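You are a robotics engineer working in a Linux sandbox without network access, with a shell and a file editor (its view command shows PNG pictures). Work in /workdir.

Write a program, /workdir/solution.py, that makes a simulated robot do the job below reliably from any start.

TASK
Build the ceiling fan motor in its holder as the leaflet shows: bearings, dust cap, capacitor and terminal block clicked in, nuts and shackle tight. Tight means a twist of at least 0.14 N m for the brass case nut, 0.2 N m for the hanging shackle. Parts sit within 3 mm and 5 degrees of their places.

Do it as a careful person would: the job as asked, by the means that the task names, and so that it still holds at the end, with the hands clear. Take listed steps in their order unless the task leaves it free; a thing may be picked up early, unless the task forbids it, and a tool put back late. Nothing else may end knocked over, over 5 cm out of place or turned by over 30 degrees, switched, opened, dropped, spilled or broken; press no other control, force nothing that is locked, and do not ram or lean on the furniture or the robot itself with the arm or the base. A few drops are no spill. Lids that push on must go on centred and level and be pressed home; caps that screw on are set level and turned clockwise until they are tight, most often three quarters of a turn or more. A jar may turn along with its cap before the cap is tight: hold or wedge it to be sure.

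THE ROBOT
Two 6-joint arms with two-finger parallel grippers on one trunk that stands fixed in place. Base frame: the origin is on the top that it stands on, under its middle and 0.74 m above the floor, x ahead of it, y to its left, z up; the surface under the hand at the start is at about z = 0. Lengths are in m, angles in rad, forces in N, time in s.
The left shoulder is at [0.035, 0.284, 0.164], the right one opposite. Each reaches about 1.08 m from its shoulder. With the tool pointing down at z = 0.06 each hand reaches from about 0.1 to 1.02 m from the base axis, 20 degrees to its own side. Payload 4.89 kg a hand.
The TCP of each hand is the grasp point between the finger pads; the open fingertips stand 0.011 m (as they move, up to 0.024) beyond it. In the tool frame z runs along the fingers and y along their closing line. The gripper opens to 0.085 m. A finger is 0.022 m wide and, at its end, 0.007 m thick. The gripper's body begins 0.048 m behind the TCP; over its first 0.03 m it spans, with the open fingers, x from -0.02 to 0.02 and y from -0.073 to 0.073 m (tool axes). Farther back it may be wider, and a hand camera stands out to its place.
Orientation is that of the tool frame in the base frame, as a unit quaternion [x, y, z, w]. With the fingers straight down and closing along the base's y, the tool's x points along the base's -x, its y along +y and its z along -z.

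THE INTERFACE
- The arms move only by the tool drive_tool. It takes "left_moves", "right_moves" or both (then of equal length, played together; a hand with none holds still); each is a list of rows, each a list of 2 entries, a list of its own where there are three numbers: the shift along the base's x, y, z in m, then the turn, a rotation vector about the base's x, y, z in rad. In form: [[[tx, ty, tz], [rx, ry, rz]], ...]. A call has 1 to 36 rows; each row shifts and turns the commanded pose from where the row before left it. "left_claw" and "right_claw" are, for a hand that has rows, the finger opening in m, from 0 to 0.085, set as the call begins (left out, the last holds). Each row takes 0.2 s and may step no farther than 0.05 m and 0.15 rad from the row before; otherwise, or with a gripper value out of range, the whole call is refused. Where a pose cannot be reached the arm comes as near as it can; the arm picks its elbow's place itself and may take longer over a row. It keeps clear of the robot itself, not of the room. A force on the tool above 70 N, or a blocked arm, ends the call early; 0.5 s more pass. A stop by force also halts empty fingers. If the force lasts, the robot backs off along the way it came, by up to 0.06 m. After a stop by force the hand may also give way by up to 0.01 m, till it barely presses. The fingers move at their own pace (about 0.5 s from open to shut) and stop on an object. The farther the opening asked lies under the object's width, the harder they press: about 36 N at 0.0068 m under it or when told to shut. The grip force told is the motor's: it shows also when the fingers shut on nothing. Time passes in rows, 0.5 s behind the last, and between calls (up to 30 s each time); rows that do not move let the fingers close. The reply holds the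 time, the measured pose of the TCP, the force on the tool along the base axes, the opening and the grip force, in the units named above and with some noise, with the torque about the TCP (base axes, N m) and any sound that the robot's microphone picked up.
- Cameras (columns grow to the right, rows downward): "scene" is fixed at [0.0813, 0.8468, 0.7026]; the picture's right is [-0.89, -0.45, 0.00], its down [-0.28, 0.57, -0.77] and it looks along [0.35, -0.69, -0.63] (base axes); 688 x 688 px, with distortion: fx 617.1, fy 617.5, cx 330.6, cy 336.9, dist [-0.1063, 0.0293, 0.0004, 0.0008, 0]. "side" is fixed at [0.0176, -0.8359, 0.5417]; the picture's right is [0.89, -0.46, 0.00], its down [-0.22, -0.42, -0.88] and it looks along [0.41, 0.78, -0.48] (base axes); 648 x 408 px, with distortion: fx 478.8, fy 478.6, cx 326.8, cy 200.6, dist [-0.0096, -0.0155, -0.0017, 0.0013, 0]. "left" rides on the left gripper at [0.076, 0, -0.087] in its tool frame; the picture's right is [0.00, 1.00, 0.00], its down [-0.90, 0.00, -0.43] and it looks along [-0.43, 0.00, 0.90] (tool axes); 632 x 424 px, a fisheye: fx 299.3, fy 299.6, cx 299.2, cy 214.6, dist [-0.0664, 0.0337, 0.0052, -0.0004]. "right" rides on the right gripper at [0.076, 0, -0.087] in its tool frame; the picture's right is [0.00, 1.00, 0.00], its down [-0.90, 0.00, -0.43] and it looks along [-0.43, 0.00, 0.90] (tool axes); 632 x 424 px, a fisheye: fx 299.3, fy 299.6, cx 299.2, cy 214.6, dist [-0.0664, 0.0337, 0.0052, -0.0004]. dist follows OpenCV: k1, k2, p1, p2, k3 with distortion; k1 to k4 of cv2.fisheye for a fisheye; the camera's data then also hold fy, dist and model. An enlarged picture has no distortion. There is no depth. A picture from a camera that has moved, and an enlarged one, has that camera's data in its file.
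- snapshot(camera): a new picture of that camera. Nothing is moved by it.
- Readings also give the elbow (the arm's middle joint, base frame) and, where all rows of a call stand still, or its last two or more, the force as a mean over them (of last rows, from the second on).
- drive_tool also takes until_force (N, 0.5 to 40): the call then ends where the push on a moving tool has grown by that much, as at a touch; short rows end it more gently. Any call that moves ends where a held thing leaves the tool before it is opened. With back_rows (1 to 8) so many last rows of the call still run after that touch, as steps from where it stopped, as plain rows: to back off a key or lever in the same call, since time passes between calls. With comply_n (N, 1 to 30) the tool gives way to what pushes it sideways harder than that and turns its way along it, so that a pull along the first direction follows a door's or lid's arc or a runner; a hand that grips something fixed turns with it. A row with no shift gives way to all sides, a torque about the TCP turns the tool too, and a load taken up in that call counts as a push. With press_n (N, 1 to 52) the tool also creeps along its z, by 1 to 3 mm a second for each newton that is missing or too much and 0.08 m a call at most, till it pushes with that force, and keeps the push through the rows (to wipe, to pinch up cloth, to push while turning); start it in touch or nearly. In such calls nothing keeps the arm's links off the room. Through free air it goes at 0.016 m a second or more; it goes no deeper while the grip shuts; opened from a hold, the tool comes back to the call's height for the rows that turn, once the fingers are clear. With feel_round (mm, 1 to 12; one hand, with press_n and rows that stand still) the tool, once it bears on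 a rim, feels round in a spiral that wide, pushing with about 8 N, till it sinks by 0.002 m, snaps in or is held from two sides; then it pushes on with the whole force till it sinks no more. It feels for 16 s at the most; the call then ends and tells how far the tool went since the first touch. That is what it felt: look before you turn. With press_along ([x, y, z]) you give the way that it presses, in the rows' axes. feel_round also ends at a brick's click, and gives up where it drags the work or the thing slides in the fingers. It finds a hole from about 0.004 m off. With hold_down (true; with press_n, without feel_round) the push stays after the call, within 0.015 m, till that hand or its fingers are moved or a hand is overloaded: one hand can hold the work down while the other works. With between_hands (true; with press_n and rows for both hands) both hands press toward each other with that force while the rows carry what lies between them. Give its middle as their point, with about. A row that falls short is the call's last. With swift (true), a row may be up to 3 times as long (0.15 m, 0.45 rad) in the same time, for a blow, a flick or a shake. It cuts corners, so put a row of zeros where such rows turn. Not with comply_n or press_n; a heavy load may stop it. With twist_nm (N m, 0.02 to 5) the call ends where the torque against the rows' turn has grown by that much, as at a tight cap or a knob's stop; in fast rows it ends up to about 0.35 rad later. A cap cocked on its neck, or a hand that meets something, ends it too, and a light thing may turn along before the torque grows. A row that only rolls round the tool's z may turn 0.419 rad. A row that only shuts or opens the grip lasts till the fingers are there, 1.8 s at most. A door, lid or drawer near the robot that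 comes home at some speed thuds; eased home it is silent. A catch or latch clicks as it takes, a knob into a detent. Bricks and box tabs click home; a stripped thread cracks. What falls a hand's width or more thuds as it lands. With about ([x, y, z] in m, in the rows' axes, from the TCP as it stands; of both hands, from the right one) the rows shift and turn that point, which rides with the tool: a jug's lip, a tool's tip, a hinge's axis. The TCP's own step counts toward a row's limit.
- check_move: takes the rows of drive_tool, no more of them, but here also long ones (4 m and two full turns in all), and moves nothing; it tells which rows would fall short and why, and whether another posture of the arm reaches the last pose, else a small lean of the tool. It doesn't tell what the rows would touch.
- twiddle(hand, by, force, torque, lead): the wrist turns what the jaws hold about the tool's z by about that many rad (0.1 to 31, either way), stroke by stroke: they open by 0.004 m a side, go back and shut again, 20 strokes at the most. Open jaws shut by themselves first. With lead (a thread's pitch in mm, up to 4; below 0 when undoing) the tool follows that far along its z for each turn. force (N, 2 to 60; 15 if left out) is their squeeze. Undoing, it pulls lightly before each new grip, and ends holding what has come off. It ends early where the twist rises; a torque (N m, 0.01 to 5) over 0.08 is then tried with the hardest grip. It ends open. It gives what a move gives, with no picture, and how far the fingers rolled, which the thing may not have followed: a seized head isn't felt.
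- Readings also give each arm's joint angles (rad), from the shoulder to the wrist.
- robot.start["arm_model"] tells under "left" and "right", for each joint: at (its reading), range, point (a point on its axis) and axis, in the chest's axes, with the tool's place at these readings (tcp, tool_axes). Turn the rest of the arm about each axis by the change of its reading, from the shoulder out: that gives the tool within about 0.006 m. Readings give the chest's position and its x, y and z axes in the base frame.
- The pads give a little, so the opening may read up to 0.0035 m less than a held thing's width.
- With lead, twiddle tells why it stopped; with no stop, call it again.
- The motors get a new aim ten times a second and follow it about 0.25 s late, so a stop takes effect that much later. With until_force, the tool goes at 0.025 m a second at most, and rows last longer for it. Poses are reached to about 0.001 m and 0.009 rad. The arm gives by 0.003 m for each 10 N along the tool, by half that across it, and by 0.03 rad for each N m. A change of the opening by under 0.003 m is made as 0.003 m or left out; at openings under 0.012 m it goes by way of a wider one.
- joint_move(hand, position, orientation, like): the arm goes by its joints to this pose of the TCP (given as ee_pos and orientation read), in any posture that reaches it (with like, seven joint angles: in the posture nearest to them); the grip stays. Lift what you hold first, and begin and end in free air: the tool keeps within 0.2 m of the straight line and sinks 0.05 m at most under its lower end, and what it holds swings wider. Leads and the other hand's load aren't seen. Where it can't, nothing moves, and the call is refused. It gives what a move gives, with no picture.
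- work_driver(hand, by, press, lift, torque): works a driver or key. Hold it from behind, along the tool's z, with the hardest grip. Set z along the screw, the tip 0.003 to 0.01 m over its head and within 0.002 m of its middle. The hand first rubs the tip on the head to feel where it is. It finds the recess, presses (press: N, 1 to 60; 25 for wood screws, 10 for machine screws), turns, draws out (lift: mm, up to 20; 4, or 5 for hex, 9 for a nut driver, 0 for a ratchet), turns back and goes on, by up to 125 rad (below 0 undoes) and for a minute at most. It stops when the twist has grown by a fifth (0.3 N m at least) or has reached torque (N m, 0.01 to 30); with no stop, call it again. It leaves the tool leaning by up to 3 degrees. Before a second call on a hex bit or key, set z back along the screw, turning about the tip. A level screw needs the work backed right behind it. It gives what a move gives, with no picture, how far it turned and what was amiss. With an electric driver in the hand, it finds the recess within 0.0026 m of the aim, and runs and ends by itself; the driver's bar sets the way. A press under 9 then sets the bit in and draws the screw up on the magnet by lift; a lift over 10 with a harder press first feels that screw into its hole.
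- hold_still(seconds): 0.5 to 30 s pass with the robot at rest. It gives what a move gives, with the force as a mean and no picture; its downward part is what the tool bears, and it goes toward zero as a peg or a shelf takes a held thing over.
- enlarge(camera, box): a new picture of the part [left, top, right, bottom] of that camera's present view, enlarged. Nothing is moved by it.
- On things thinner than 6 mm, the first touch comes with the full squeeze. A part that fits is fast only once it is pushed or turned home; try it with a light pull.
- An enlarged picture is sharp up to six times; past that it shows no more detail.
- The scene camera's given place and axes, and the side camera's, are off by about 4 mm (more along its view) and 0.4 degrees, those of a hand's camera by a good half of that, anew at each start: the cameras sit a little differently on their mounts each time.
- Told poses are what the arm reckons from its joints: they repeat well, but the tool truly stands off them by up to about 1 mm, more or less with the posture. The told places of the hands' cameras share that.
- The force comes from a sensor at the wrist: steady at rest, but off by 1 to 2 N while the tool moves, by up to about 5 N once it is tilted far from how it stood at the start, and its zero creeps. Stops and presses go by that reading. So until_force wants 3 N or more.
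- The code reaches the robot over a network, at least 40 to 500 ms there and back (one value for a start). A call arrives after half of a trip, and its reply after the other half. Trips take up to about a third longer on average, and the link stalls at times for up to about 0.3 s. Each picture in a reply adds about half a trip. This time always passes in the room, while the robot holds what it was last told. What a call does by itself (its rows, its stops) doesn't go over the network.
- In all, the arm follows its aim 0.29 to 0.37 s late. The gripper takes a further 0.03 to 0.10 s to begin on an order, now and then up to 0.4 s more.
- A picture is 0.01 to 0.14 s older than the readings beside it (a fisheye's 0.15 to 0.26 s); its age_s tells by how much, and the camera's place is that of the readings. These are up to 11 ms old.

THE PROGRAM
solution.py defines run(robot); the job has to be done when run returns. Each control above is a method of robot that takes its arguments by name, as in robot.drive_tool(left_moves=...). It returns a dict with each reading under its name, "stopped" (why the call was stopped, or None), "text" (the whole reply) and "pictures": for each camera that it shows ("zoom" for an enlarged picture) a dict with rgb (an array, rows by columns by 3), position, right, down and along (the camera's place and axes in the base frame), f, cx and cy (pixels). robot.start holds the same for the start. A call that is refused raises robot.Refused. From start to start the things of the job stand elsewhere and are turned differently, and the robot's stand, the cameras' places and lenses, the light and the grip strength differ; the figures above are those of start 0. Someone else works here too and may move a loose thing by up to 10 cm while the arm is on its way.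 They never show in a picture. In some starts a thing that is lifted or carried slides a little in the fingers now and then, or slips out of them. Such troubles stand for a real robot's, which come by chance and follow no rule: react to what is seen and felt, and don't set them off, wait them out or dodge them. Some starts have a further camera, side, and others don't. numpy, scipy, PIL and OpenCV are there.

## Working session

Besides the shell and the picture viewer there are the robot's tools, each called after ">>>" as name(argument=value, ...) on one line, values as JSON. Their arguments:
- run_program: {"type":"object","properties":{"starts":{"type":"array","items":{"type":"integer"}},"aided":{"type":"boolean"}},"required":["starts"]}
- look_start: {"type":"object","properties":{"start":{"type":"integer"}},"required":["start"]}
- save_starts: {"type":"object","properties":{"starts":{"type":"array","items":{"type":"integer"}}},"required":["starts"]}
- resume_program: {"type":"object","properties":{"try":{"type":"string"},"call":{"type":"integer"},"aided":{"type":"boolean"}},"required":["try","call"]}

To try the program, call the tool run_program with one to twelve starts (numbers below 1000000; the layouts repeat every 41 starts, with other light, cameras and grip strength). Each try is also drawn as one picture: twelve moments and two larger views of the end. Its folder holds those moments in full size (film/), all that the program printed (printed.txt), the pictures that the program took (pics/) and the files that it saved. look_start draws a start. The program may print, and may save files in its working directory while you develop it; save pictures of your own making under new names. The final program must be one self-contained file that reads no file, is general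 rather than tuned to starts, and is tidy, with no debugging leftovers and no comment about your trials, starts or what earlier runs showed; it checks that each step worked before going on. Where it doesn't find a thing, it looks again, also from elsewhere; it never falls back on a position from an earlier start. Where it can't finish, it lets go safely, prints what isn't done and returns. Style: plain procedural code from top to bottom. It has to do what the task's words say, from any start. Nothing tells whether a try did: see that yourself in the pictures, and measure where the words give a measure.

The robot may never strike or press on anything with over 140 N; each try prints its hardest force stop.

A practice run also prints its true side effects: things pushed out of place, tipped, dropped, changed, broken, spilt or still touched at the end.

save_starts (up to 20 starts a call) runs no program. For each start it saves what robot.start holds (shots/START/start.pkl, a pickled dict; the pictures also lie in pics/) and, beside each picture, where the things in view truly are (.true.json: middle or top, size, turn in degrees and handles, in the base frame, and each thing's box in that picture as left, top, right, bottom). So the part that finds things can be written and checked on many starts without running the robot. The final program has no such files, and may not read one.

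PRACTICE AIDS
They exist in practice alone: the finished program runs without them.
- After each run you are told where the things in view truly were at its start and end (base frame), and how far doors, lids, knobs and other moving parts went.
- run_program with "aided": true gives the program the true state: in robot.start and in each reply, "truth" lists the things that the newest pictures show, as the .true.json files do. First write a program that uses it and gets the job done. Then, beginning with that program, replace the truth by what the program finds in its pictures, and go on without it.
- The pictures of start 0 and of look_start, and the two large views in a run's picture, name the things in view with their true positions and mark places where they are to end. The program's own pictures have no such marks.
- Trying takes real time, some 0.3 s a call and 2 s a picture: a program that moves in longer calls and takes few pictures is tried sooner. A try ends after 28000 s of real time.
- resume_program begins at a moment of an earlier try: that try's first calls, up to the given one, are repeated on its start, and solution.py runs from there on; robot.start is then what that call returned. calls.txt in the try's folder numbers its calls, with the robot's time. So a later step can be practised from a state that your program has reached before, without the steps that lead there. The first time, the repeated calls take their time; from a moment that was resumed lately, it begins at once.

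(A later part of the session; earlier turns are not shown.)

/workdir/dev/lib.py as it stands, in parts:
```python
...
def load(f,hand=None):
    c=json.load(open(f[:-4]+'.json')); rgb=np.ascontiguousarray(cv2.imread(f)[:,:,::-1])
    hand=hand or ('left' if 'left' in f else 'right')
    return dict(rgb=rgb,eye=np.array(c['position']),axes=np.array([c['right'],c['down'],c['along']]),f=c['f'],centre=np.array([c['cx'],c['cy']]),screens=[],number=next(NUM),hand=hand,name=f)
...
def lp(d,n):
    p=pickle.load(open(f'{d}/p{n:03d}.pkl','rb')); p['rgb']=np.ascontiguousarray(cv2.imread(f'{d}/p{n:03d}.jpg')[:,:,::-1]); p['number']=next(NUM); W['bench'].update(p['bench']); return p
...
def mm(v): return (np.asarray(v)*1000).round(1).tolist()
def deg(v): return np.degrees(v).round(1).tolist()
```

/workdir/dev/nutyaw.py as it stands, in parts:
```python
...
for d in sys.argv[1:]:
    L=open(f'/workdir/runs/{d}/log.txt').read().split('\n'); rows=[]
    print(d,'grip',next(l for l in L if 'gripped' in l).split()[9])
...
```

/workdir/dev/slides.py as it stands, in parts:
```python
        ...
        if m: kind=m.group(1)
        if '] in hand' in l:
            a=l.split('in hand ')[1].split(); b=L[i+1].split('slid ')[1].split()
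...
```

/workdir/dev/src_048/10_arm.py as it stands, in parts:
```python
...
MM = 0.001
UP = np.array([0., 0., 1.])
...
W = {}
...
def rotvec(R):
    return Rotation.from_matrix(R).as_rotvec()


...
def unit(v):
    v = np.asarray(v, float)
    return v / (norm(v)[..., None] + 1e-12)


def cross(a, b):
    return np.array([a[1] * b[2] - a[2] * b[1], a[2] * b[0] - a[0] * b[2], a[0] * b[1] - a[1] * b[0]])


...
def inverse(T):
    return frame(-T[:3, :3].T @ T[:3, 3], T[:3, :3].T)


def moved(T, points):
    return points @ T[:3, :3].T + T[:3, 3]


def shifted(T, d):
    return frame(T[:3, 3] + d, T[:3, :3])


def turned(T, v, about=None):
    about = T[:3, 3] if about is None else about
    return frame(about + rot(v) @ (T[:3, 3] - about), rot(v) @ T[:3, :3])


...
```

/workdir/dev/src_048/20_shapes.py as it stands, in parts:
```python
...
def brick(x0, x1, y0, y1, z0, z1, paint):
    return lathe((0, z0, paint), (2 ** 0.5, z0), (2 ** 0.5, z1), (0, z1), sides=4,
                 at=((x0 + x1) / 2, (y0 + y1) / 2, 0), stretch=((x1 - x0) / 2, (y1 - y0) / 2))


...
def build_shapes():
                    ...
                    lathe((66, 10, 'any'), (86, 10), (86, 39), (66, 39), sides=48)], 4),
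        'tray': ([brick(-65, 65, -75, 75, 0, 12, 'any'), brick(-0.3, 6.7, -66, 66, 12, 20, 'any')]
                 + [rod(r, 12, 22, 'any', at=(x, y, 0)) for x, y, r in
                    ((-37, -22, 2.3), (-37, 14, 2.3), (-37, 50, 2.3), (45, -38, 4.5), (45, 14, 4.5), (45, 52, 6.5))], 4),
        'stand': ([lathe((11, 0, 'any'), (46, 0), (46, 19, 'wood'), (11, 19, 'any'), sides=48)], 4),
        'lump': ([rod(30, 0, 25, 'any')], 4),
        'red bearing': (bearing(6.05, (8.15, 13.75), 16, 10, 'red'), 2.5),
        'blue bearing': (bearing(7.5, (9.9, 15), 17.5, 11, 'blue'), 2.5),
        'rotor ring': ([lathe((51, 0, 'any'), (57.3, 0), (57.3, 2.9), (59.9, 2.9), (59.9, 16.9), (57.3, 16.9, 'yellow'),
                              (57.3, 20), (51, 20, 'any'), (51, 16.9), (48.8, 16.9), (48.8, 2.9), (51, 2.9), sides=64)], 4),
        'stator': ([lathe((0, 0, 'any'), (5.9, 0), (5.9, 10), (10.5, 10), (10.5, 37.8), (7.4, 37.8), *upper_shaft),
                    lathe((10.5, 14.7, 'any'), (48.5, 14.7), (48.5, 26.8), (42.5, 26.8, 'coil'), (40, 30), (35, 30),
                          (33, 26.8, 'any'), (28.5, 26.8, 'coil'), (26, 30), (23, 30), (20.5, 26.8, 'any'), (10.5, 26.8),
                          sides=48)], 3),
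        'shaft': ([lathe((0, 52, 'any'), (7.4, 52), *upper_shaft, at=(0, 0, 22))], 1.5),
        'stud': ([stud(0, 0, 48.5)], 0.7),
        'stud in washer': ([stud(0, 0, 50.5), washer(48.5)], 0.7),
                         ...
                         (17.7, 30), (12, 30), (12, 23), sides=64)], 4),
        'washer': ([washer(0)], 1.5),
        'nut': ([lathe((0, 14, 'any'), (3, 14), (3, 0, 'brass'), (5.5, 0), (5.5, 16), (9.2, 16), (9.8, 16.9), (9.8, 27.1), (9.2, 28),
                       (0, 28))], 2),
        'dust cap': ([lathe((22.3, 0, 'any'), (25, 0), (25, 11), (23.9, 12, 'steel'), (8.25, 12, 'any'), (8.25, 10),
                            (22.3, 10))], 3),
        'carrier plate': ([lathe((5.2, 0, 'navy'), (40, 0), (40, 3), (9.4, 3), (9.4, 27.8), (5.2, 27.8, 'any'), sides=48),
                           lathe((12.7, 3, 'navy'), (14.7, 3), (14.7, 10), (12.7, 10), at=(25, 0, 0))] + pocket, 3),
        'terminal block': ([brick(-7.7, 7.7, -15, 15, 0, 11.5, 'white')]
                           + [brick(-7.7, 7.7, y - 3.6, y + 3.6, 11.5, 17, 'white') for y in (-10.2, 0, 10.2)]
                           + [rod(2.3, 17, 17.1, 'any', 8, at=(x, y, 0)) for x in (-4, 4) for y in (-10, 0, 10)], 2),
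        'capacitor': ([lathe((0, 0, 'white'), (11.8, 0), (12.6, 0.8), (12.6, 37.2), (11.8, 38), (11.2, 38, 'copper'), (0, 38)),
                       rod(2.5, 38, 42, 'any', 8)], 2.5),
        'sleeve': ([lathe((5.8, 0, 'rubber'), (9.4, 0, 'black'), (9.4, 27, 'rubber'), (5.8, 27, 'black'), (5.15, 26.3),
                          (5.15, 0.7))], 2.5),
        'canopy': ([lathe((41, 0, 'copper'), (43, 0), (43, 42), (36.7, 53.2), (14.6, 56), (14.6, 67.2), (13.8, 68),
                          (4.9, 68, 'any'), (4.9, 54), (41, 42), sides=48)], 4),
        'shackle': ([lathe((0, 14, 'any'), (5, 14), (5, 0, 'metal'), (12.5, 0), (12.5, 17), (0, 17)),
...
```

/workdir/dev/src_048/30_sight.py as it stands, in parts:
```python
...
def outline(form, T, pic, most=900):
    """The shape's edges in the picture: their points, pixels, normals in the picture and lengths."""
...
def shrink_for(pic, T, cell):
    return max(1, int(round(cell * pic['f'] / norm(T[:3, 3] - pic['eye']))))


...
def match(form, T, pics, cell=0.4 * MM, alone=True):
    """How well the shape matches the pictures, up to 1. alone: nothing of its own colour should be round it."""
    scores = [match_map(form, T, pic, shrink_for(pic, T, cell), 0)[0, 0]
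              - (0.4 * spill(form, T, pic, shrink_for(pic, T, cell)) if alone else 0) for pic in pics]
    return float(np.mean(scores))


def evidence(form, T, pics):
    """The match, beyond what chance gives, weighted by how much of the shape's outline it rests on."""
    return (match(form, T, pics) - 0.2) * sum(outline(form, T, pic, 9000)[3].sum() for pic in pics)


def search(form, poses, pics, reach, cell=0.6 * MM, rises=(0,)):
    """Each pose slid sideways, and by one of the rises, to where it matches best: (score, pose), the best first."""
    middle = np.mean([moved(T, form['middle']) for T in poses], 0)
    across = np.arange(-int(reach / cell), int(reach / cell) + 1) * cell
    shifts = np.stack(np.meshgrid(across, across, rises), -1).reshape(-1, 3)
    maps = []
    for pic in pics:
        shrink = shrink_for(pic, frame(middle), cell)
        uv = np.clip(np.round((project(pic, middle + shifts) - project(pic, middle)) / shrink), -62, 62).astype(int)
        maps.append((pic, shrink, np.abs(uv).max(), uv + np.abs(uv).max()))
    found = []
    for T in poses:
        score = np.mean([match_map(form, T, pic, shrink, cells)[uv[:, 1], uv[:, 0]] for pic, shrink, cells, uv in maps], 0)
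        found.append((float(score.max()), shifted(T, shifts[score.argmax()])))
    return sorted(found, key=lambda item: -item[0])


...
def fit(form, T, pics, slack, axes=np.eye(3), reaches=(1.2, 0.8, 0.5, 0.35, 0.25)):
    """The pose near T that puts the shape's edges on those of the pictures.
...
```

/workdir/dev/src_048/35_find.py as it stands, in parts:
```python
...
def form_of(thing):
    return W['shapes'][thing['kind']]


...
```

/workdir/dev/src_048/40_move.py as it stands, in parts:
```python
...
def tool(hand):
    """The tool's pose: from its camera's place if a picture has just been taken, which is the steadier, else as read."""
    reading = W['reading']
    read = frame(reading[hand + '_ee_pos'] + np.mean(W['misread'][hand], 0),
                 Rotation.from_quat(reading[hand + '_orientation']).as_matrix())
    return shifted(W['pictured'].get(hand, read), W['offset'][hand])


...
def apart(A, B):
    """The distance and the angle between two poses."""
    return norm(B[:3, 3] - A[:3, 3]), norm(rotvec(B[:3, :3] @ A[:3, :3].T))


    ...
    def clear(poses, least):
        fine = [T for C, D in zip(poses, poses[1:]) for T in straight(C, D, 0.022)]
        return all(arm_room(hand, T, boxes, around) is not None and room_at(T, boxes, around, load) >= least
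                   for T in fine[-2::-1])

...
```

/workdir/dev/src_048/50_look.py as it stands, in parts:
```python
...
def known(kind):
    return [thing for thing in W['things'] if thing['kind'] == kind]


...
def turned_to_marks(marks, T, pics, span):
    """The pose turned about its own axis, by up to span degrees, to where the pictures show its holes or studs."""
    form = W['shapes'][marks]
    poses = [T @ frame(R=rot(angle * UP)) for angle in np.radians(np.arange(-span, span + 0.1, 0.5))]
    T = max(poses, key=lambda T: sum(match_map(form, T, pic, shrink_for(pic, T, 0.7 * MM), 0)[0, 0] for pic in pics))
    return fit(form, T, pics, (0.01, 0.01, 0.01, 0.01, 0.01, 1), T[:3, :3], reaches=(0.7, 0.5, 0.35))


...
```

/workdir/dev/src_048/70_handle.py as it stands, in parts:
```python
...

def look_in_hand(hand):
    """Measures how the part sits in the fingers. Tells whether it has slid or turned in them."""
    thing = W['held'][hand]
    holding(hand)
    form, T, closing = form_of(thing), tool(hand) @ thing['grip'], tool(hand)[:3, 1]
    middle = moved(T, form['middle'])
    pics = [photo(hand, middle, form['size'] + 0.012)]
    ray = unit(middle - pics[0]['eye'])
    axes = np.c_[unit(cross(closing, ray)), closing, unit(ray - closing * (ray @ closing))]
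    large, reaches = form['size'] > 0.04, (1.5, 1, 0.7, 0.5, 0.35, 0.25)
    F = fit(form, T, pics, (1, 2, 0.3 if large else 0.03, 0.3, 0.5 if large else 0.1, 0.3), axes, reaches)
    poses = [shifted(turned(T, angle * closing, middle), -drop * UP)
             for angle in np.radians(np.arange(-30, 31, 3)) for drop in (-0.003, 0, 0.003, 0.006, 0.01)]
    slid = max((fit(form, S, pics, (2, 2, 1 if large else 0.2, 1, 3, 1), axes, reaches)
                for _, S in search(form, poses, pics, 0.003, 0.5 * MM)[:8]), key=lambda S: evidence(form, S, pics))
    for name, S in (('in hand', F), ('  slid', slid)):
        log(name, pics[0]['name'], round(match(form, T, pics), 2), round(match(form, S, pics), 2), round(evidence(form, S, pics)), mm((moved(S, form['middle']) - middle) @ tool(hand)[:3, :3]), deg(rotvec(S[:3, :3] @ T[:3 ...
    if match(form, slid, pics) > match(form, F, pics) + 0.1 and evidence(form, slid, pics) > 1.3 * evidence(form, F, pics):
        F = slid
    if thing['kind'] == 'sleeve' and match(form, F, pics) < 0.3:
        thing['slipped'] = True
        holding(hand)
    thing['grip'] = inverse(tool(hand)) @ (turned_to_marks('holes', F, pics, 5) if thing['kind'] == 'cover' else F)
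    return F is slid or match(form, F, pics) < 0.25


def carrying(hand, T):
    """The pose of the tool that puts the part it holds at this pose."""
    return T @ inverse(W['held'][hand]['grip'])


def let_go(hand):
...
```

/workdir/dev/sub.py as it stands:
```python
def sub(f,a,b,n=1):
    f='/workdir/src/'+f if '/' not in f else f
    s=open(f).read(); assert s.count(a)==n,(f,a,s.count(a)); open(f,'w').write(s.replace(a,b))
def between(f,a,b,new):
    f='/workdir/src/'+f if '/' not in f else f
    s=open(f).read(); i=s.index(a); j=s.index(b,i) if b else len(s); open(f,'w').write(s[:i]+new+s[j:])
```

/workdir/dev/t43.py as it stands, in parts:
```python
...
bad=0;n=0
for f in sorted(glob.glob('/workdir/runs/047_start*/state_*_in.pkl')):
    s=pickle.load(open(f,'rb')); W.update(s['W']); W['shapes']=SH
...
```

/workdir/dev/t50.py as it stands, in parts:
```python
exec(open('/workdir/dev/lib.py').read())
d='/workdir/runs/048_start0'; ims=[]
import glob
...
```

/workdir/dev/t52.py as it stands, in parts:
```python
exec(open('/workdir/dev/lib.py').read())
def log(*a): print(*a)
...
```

```bash
cd /workdir; cat > /tmp/ed.py <<'EOF'
exec(open('/workdir/dev/sub.py').read())
# in-hand evidence
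between('30_sight.py','def evidence(','def search(','''def evidence(form, T, pic):
    """The match, beyond what chance gives, weighted by how many square millimetres of the picture the outline touches."""
    cells = np.round(outline(form, T, pic, 9000)[1] / shrink_for(pic, T, 2 * MM))
    return (match(form, T, [pic]) - 0.2) * len(np.unique(cells, axis=0))


''')
sub('30_sight.py','weighted by how many square millimetres of the picture the outline touches','weighted by how much of the picture the outline runs through')
sub('20_shapes.py','''[brick(-7.7, 7.7, -15, 15, 0, 11.5, 'white')]
                           + [brick(-7.7, 7.7, y - 3.6, y + 3.6, 11.5, 17, 'white') for y in (-10.2, 0, 10.2)]''','''[brick(-7.5, 7.5, -14.8, 14.8, 0.2, 11.5, 'white')]
                           + [brick(-7.3, 7.3, y - 3.5, y + 3.5, 11.5, 16.9, 'white') for y in (-10.1, 0, 10.1)]''')
between('70_handle.py','def look_in_hand(','def carrying(','''def look_in_hand(hand):
    """Measures how the part sits in the fingers. Tells whether it has slid or turned in them since it was taken."""
    thing = W['held'][hand]
    holding(hand)
    form, T, closing = form_of(thing), tool(hand) @ thing['taken'], tool(hand)[:3, 1]
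    middle = moved(T, form['middle'])
    pic = photo(hand, middle, form['size'] + 0.012)
    ray = unit(middle - pic['eye'])
    axes = np.c_[unit(cross(closing, ray)), closing, unit(ray - closing * (ray @ closing))]
    large, reaches = form['size'] > 0.04, (1.5, 1, 0.7, 0.5, 0.35, 0.25)

    def merit(S):
        return evidence(form, S, pic) * (1 - 0.5 * apart(S, T)[1])

    F = fit(form, T, [pic], (1, 2, 0.3 if large else 0.03, 0.3, 0.5 if large else 0.1, 0.3), axes, reaches)
    poses = [shifted(turned(T, angle * closing, middle), -drop * UP)
             for angle in np.radians(np.arange(-30, 31, 3)) for drop in (-0.003, 0, 0.003, 0.006, 0.01)]
    slid = max((fit(form, S, [pic], (2, 2, 1 if large else 0.2, 1, 3, 1), axes, reaches)
                for _, S in search(form, poses, [pic], 0.003, 0.5 * MM)[:8]), key=merit)
    for name, S in (('in hand', F), ('  slid', slid)):
        log(name, pic['name'], round(match(form, T, [pic]), 2), round(match(form, S, [pic]), 2), round(merit(S)), mm((moved(S, form['middle']) - middle) @ tool(hand)[:3, :3]), deg(rotvec(S[:3, :3] @ T[:3, :3].T) @ tool(hand)[:3, :3]))
    if match(form, slid, [pic]) > match(form, F, [pic]) + 0.1 and merit(slid) > max(0., 1.3 * merit(F)):
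        F = slid
    if thing['kind'] == 'sleeve' and match(form, F, [pic]) < 0.3:
        thing['slipped'] = True
        holding(hand)
    thing['grip'] = inverse(tool(hand)) @ (turned_to_marks('holes', F, [pic], 5) if thing['kind'] == 'cover' else F)
    return F is slid or match(form, F, [pic]) < 0.25


''')
EOF
python3 /tmp/ed.py; cat > dev/t53.py <<'EOF'
# in-hand decisions, old (from the log) and new, for '_in' checkpoints whose log shows a rival
exec(open('/workdir/dev/lib.py').read())
import re
OUT=[]
def log(*a): OUT.append(a)
holding=lambda h: 0
part=int(sys.argv[1]); dirs=sorted(glob.glob('/workdir/runs/04[789]_start*'))[part::2]
for d in dirs:
    L=open(d+'/log.txt').read().split('\n'); old={}
    for i,l in enumerate(L):
        if '] in hand' in l:
            a=l.split('in hand ')[1].split(); b=L[i+1].split('slid ')[1].split(); old[int(a[0][1:])]=(float(a[2]),float(b[2]))
    jobs=[(f,None) for f in sorted(glob.glob(d+'/state_*_in.pkl'))]
    if d.endswith('048_start0'): jobs+=[(d+'/state_0792_recovered.pkl',n) for n in (166,167,173,174,180,195,196,205)]
    for f,n in jobs:
        st=pickle.load(open(f,'rb')); W.update(st['W']); W['layers']={}; 
        thing=known('terminal block')[0] if n else next(iter(W['held'].values())); n=n or st['n']
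        if n not in old or (old[n][1]<old[n][0]+0.06 and thing['kind']!='terminal block') or thing['kind']=='rotor ring' and n%3: continue
        pic=lp(d,n); hand=pic['hand']; W['held'][hand]=thing; thing['taken']=inverse(thing['plan']['G'])
        photo=lambda *a: pic; tool=lambda h: pic['tool']; OUT.clear(); r=look_in_hand(hand)
        print(d[-11:].replace('_start',' ').strip('s/'),n,thing['kind'][:8],old[n],'->',OUT[0][3:5],OUT[1][3:6],OUT[1][6][1],'SLID' if r else '',flush=True)
EOF
(python3 dev/t53.py 0 > /tmp/a0 & python3 dev/t53.py 1 > /tmp/a1; wait); cat /tmp/a0 /tmp/a1 | sort -k4,4 -s
```

```text
047 14 204 canopy (0.63, 0.69) -> (0.63, 94) (0.68, 108, [0.9, 0.2, -2.0]) 0.0 
047 19 192 canopy (0.56, 0.63) -> (0.56, 81) (0.63, 97, [0.5, -0.1, -1.2]) 0.0 
048 11 192 canopy (0.62, 0.7) -> (0.61, 91) (0.7, 105, [1.1, 0.1, -1.2]) -0.2 
048 5 184 canopy (0.59, 0.65) -> (0.59, 88) (0.64, 98, [1.0, 0.1, -1.4]) -0.2 
047 11 196 canopy (0.54, 0.62) -> (0.55, 79) (0.61, 91, [0.9, -0.1, -1.1]) -0.3 
047 9 220 canopy (0.61, 0.7) -> (0.62, 91) (0.69, 106, [0.8, -0.1, -1.8]) -0.3 
048 9 235 canopy (0.65, 0.71) -> (0.66, 97) (0.71, 109, [1.0, -0.0, -1.3]) -0.3 
047 12 186 capacito (0.34, 0.62) -> (0.33, 9) (0.61, 34, [-0.1, 0.4, 4.2]) 0.2 SLID
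048 3 168 capacito (0.59, 0.65) -> (0.59, 36) (0.65, 40, [0.0, 0.4, 0.2]) 0.1 
047 11 180 capacito (0.66, 0.73) -> (0.66, 40) (0.69, 43, [-0.2, 0.3, 4.4]) 3.8 
047 2 181 capacito (0.54, 0.68) -> (0.54, 26) (0.68, 32, [-1.8, -0.1, 4.8]) 9.2 
048 10 180 capacito (0.63, 0.71) -> (0.63, 38) (0.68, 41, [-0.5, -0.1, 3.9]) 4.3 
047 13 174 carrier  (0.53, 0.8) -> (0.57, 66) (0.79, 107, [-5.2, 0.2, 5.2]) 0.8 SLID
048 10 160 carrier  (0.62, 0.69) -> (0.62, 69) (0.69, 79, [-1.1, -0.2, 1.2]) 1.4 
047 13 164 dust cap (0.65, 0.78) -> (0.68, 57) (0.77, 71, [-1.2, -0.1, 2.8]) -0.1 
047 9 176 dust cap (0.25, 0.84) -> (0.26, 8) (0.85, 77, [-3.4, -0.0, -2.6]) -7.6 SLID
047 1 125 nut (0.65, 0.72) -> (0.65, 25) (0.71, 30, [-2.3, 0.1, 2.8]) 0.8 
048 11 128 nut (0.67, 0.74) -> (0.67, 28) (0.71, 35, [-2.7, -0.1, 3.5]) 1.3 
049 17 109 nut (0.64, 0.71) -> (0.64, 25) (0.71, 30, [-2.6, 0.3, 3.2]) 0.8 
047 13 108 nut (0.66, 0.73) -> (0.67, 27) (0.72, 32, [-1.9, -0.2, 2.9]) 1.1 
048 15 114 nut (0.64, 0.71) -> (0.64, 27) (0.69, 29, [-2.8, 0.2, 6.0]) 1.3 
049 12 125 nut (0.63, 0.69) -> (0.63, 24) (0.69, 29, [-2.4, 0.0, 3.5]) 1.1 
047 14 36 rotor ri (0.65, 0.79) -> (0.59, 187) (0.78, 277, [0.7, 0.0, 2.1]) -0.4 SLID
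047 19 36 rotor ri (0.69, 0.8) -> (0.7, 243) (0.79, 283, [-0.1, 0.5, 1.8]) 0.4 
047 4 36 rotor ri (0.39, 0.49) -> (0.37, 82) (0.48, 134, [-0.1, -0.2, 2.7]) 0.4 SLID
047 7 42 rotor ri (0.58, 0.79) -> (0.58, 182) (0.78, 273, [-0.9, 0.8, 3.8]) 1.0 SLID
048 11 36 rotor ri (0.7, 0.8) -> (0.7, 241) (0.8, 289, [0.4, 0.2, 0.9]) 0.2 
048 16 36 rotor ri (0.61, 0.79) -> (0.61, 199) (0.79, 275, [0.4, -0.1, 2.3]) -0.4 SLID
048 3 36 rotor ri (0.69, 0.81) -> (0.7, 234) (0.8, 287, [0.4, 0.1, 1.6]) 0.0 
048 5 36 rotor ri (0.52, 0.68) -> (0.52, 148) (0.68, 226, [-0.2, -0.6, 3.4]) -0.3 SLID
049 11 36 rotor ri (0.69, 0.8) -> (0.71, 245) (0.8, 285, [0.1, 0.4, 1.8]) 0.5 
047 11 36 rotor ri (0.63, 0.81) -> (0.72, 251) (0.8, 288, [0.2, 0.5, 2.1]) 0.6 
047 18 36 rotor ri (0.59, 0.77) -> (0.6, 193) (0.77, 272, [-0.1, 0.1, 2.3]) 0.7 SLID
047 2 36 rotor ri (0.7, 0.8) -> (0.69, 239) (0.78, 284, [0.2, 0.4, 2.2]) -0.1 
048 10 36 rotor ri (0.69, 0.79) -> (0.62, 200) (0.79, 280, [0.2, -0.1, 1.3]) 0.8 SLID
048 17 36 rotor ri (0.42, 0.59) -> (0.47, 127) (0.58, 185, [-0.4, -0.5, 1.8]) 1.0 SLID
048 9 48 rotor ri (0.58, 0.82) -> (0.63, 209) (0.82, 294, [0.6, -0.1, 2.6]) -0.2 SLID
047 12 194 sleeve (0.75, 0.82) -> (0.75, 33) (0.81, 34, [-0.5, 0.4, -0.4]) -3.9 
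048 16 180 sleeve (0.78, 0.85) -> (0.78, 35) (0.84, 38, [-0.4, 0.3, -0.3]) -3.8 
048 17 178 sleeve (0.81, 0.9) -> (0.81, 45) (0.9, 53, [-3.9, -0.1, 5.1]) -2.3 
048 16 52 spacer (0.68, 0.75) -> (0.64, 32) (0.72, 38, [-4.9, -0.1, 3.6]) -0.4 
047 9 48 stator (0.6, 0.68) -> (0.57, 108) (0.66, 136, [0.6, -0.1, 3.8]) 0.1 
049 9 48 stator (0.47, 0.66) -> (0.45, 69) (0.66, 135, [0.6, -0.2, 5.6]) 0.4 SLID
047 1 179 terminal (0.57, 0.56) -> (0.57, 48) (0.57, 47, [-0.6, 0.1, 0.2]) -0.9 
047 12 174 terminal (0.53, 0.53) -> (0.59, 49) (0.59, 46, [-2.2, 0.4, 2.2]) -5.8 
047 14 180 terminal (0.61, 0.57) -> (0.63, 56) (0.63, 46, [0.9, 0.2, -2.8]) -6.9 
047 19 168 terminal (0.55, 0.54) -> (0.56, 44) (0.55, 43, [-0.8, -0.1, 0.6]) 0.3 
047 4 152 terminal (0.4, 0.68) -> (0.44, 30) (0.43, 29, [0.6, 0.3, -0.7]) -0.2 
047 7 182 terminal (0.46, 0.45) -> (0.47, 34) (0.44, 29, [-0.5, -0.1, -0.3]) -5.3 
048 0 166 terminal (0.42, 0.64) -> (0.45, 31) (0.44, 29, [-0.8, 0.4, 0.4]) -0.5 
048 0 167 terminal (0.09, 0.31) -> (0.29, 11) (0.25, 7, [1.3, 0.1, -2.6]) 0.2 
048 0 173 terminal (0.44, 0.65) -> (0.47, 36) (0.62, 28, [-0.2, 0.6, 6.4]) 24.6 
048 0 174 terminal (0.17, 0.29) -> (0.31, 14) (0.36, 18, [-2.0, 0.3, 2.2]) -5.1 
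048 0 180 terminal (0.44, 0.65) -> (0.46, 29) (0.44, 30, [1.0, 0.2, -0.8]) -0.3 
048 0 195 terminal (0.43, 0.64) -> (0.45, 32) (0.44, 31, [0.3, 0.2, -0.3]) -0.4 
048 0 196 terminal (0.14, 0.29) -> (0.28, 10) (0.3, 13, [-1.4, 0.3, 2.1]) -2.7 
048 0 205 terminal (0.24, 0.39) -> (0.26, 6) (0.33, 10, [1.7, 0.3, -3.7]) 16.9 
048 11 164 terminal (0.38, 0.37) -> (0.34, 21) (0.37, 23, [2.1, 0.0, -2.1]) 0.9 
048 16 164 terminal (0.57, 0.6) -> (0.58, 47) (0.55, 34, [0.5, 0.1, -3.0]) -8.2 
048 3 156 terminal (0.53, 0.52) -> (0.53, 39) (0.53, 40, [0.7, -0.2, -0.7]) -0.1 
048 5 160 terminal (0.37, 0.36) -> (0.37, 21) (0.35, 20, [0.1, 0.0, 0.0]) 1.2 
048 8 176 terminal (0.46, 0.48) -> (0.49, 35) (0.51, 33, [-0.6, -0.0, -0.4]) -7.3 
047 11 168 terminal (0.58, 0.58) -> (0.57, 53) (0.56, 54, [0.4, 0.2, 0.2]) 1.5 
047 13 182 terminal (0.58, 0.61) -> (0.61, 50) (0.6, 44, [1.0, 0.1, -2.8]) -8.4 
047 18 172 terminal (0.53, 0.51) -> (0.54, 39) (0.53, 39, [0.9, 0.0, -0.5]) -0.1 
047 2 167 terminal (0.55, 0.57) -> (0.54, 44) (0.55, 44, [-1.9, 0.1, 2.4]) 2.3 
047 9 192 terminal (0.52, 0.53) -> (0.55, 48) (0.54, 47, [1.1, -0.0, 0.6]) 0.4 
048 10 168 terminal (0.59, 0.61) -> (0.61, 49) (0.61, 49, [0.4, 0.1, 0.2]) 1.8 
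048 15 166 terminal (0.52, 0.59) -> (0.55, 42) (0.56, 40, [0.9, 0.3, -2.8]) -7.8 
048 17 156 terminal (0.46, 0.46) -> (0.47, 33) (0.47, 39, [-3.1, -0.2, 5.1]) 3.4 
048 42 208 terminal (0.37, 0.35) -> (0.39, 23) (0.39, 23, [0.1, -0.1, 0.0]) 0.3 
048 6 156 terminal (0.53, 0.53) -> (0.58, 48) (0.54, 41, [-0.9, 0.1, -0.4]) -4.6 
048 9 207 terminal (0.46, 0.51) -> (0.47, 33) (0.5, 37, [2.0, 0.0, -2.3]) 1.3 
047 14 76 washer (0.78, 0.86) -> (0.77, 27) (0.87, 28, [-2.8, 0.2, 3.0]) 2.8 
```

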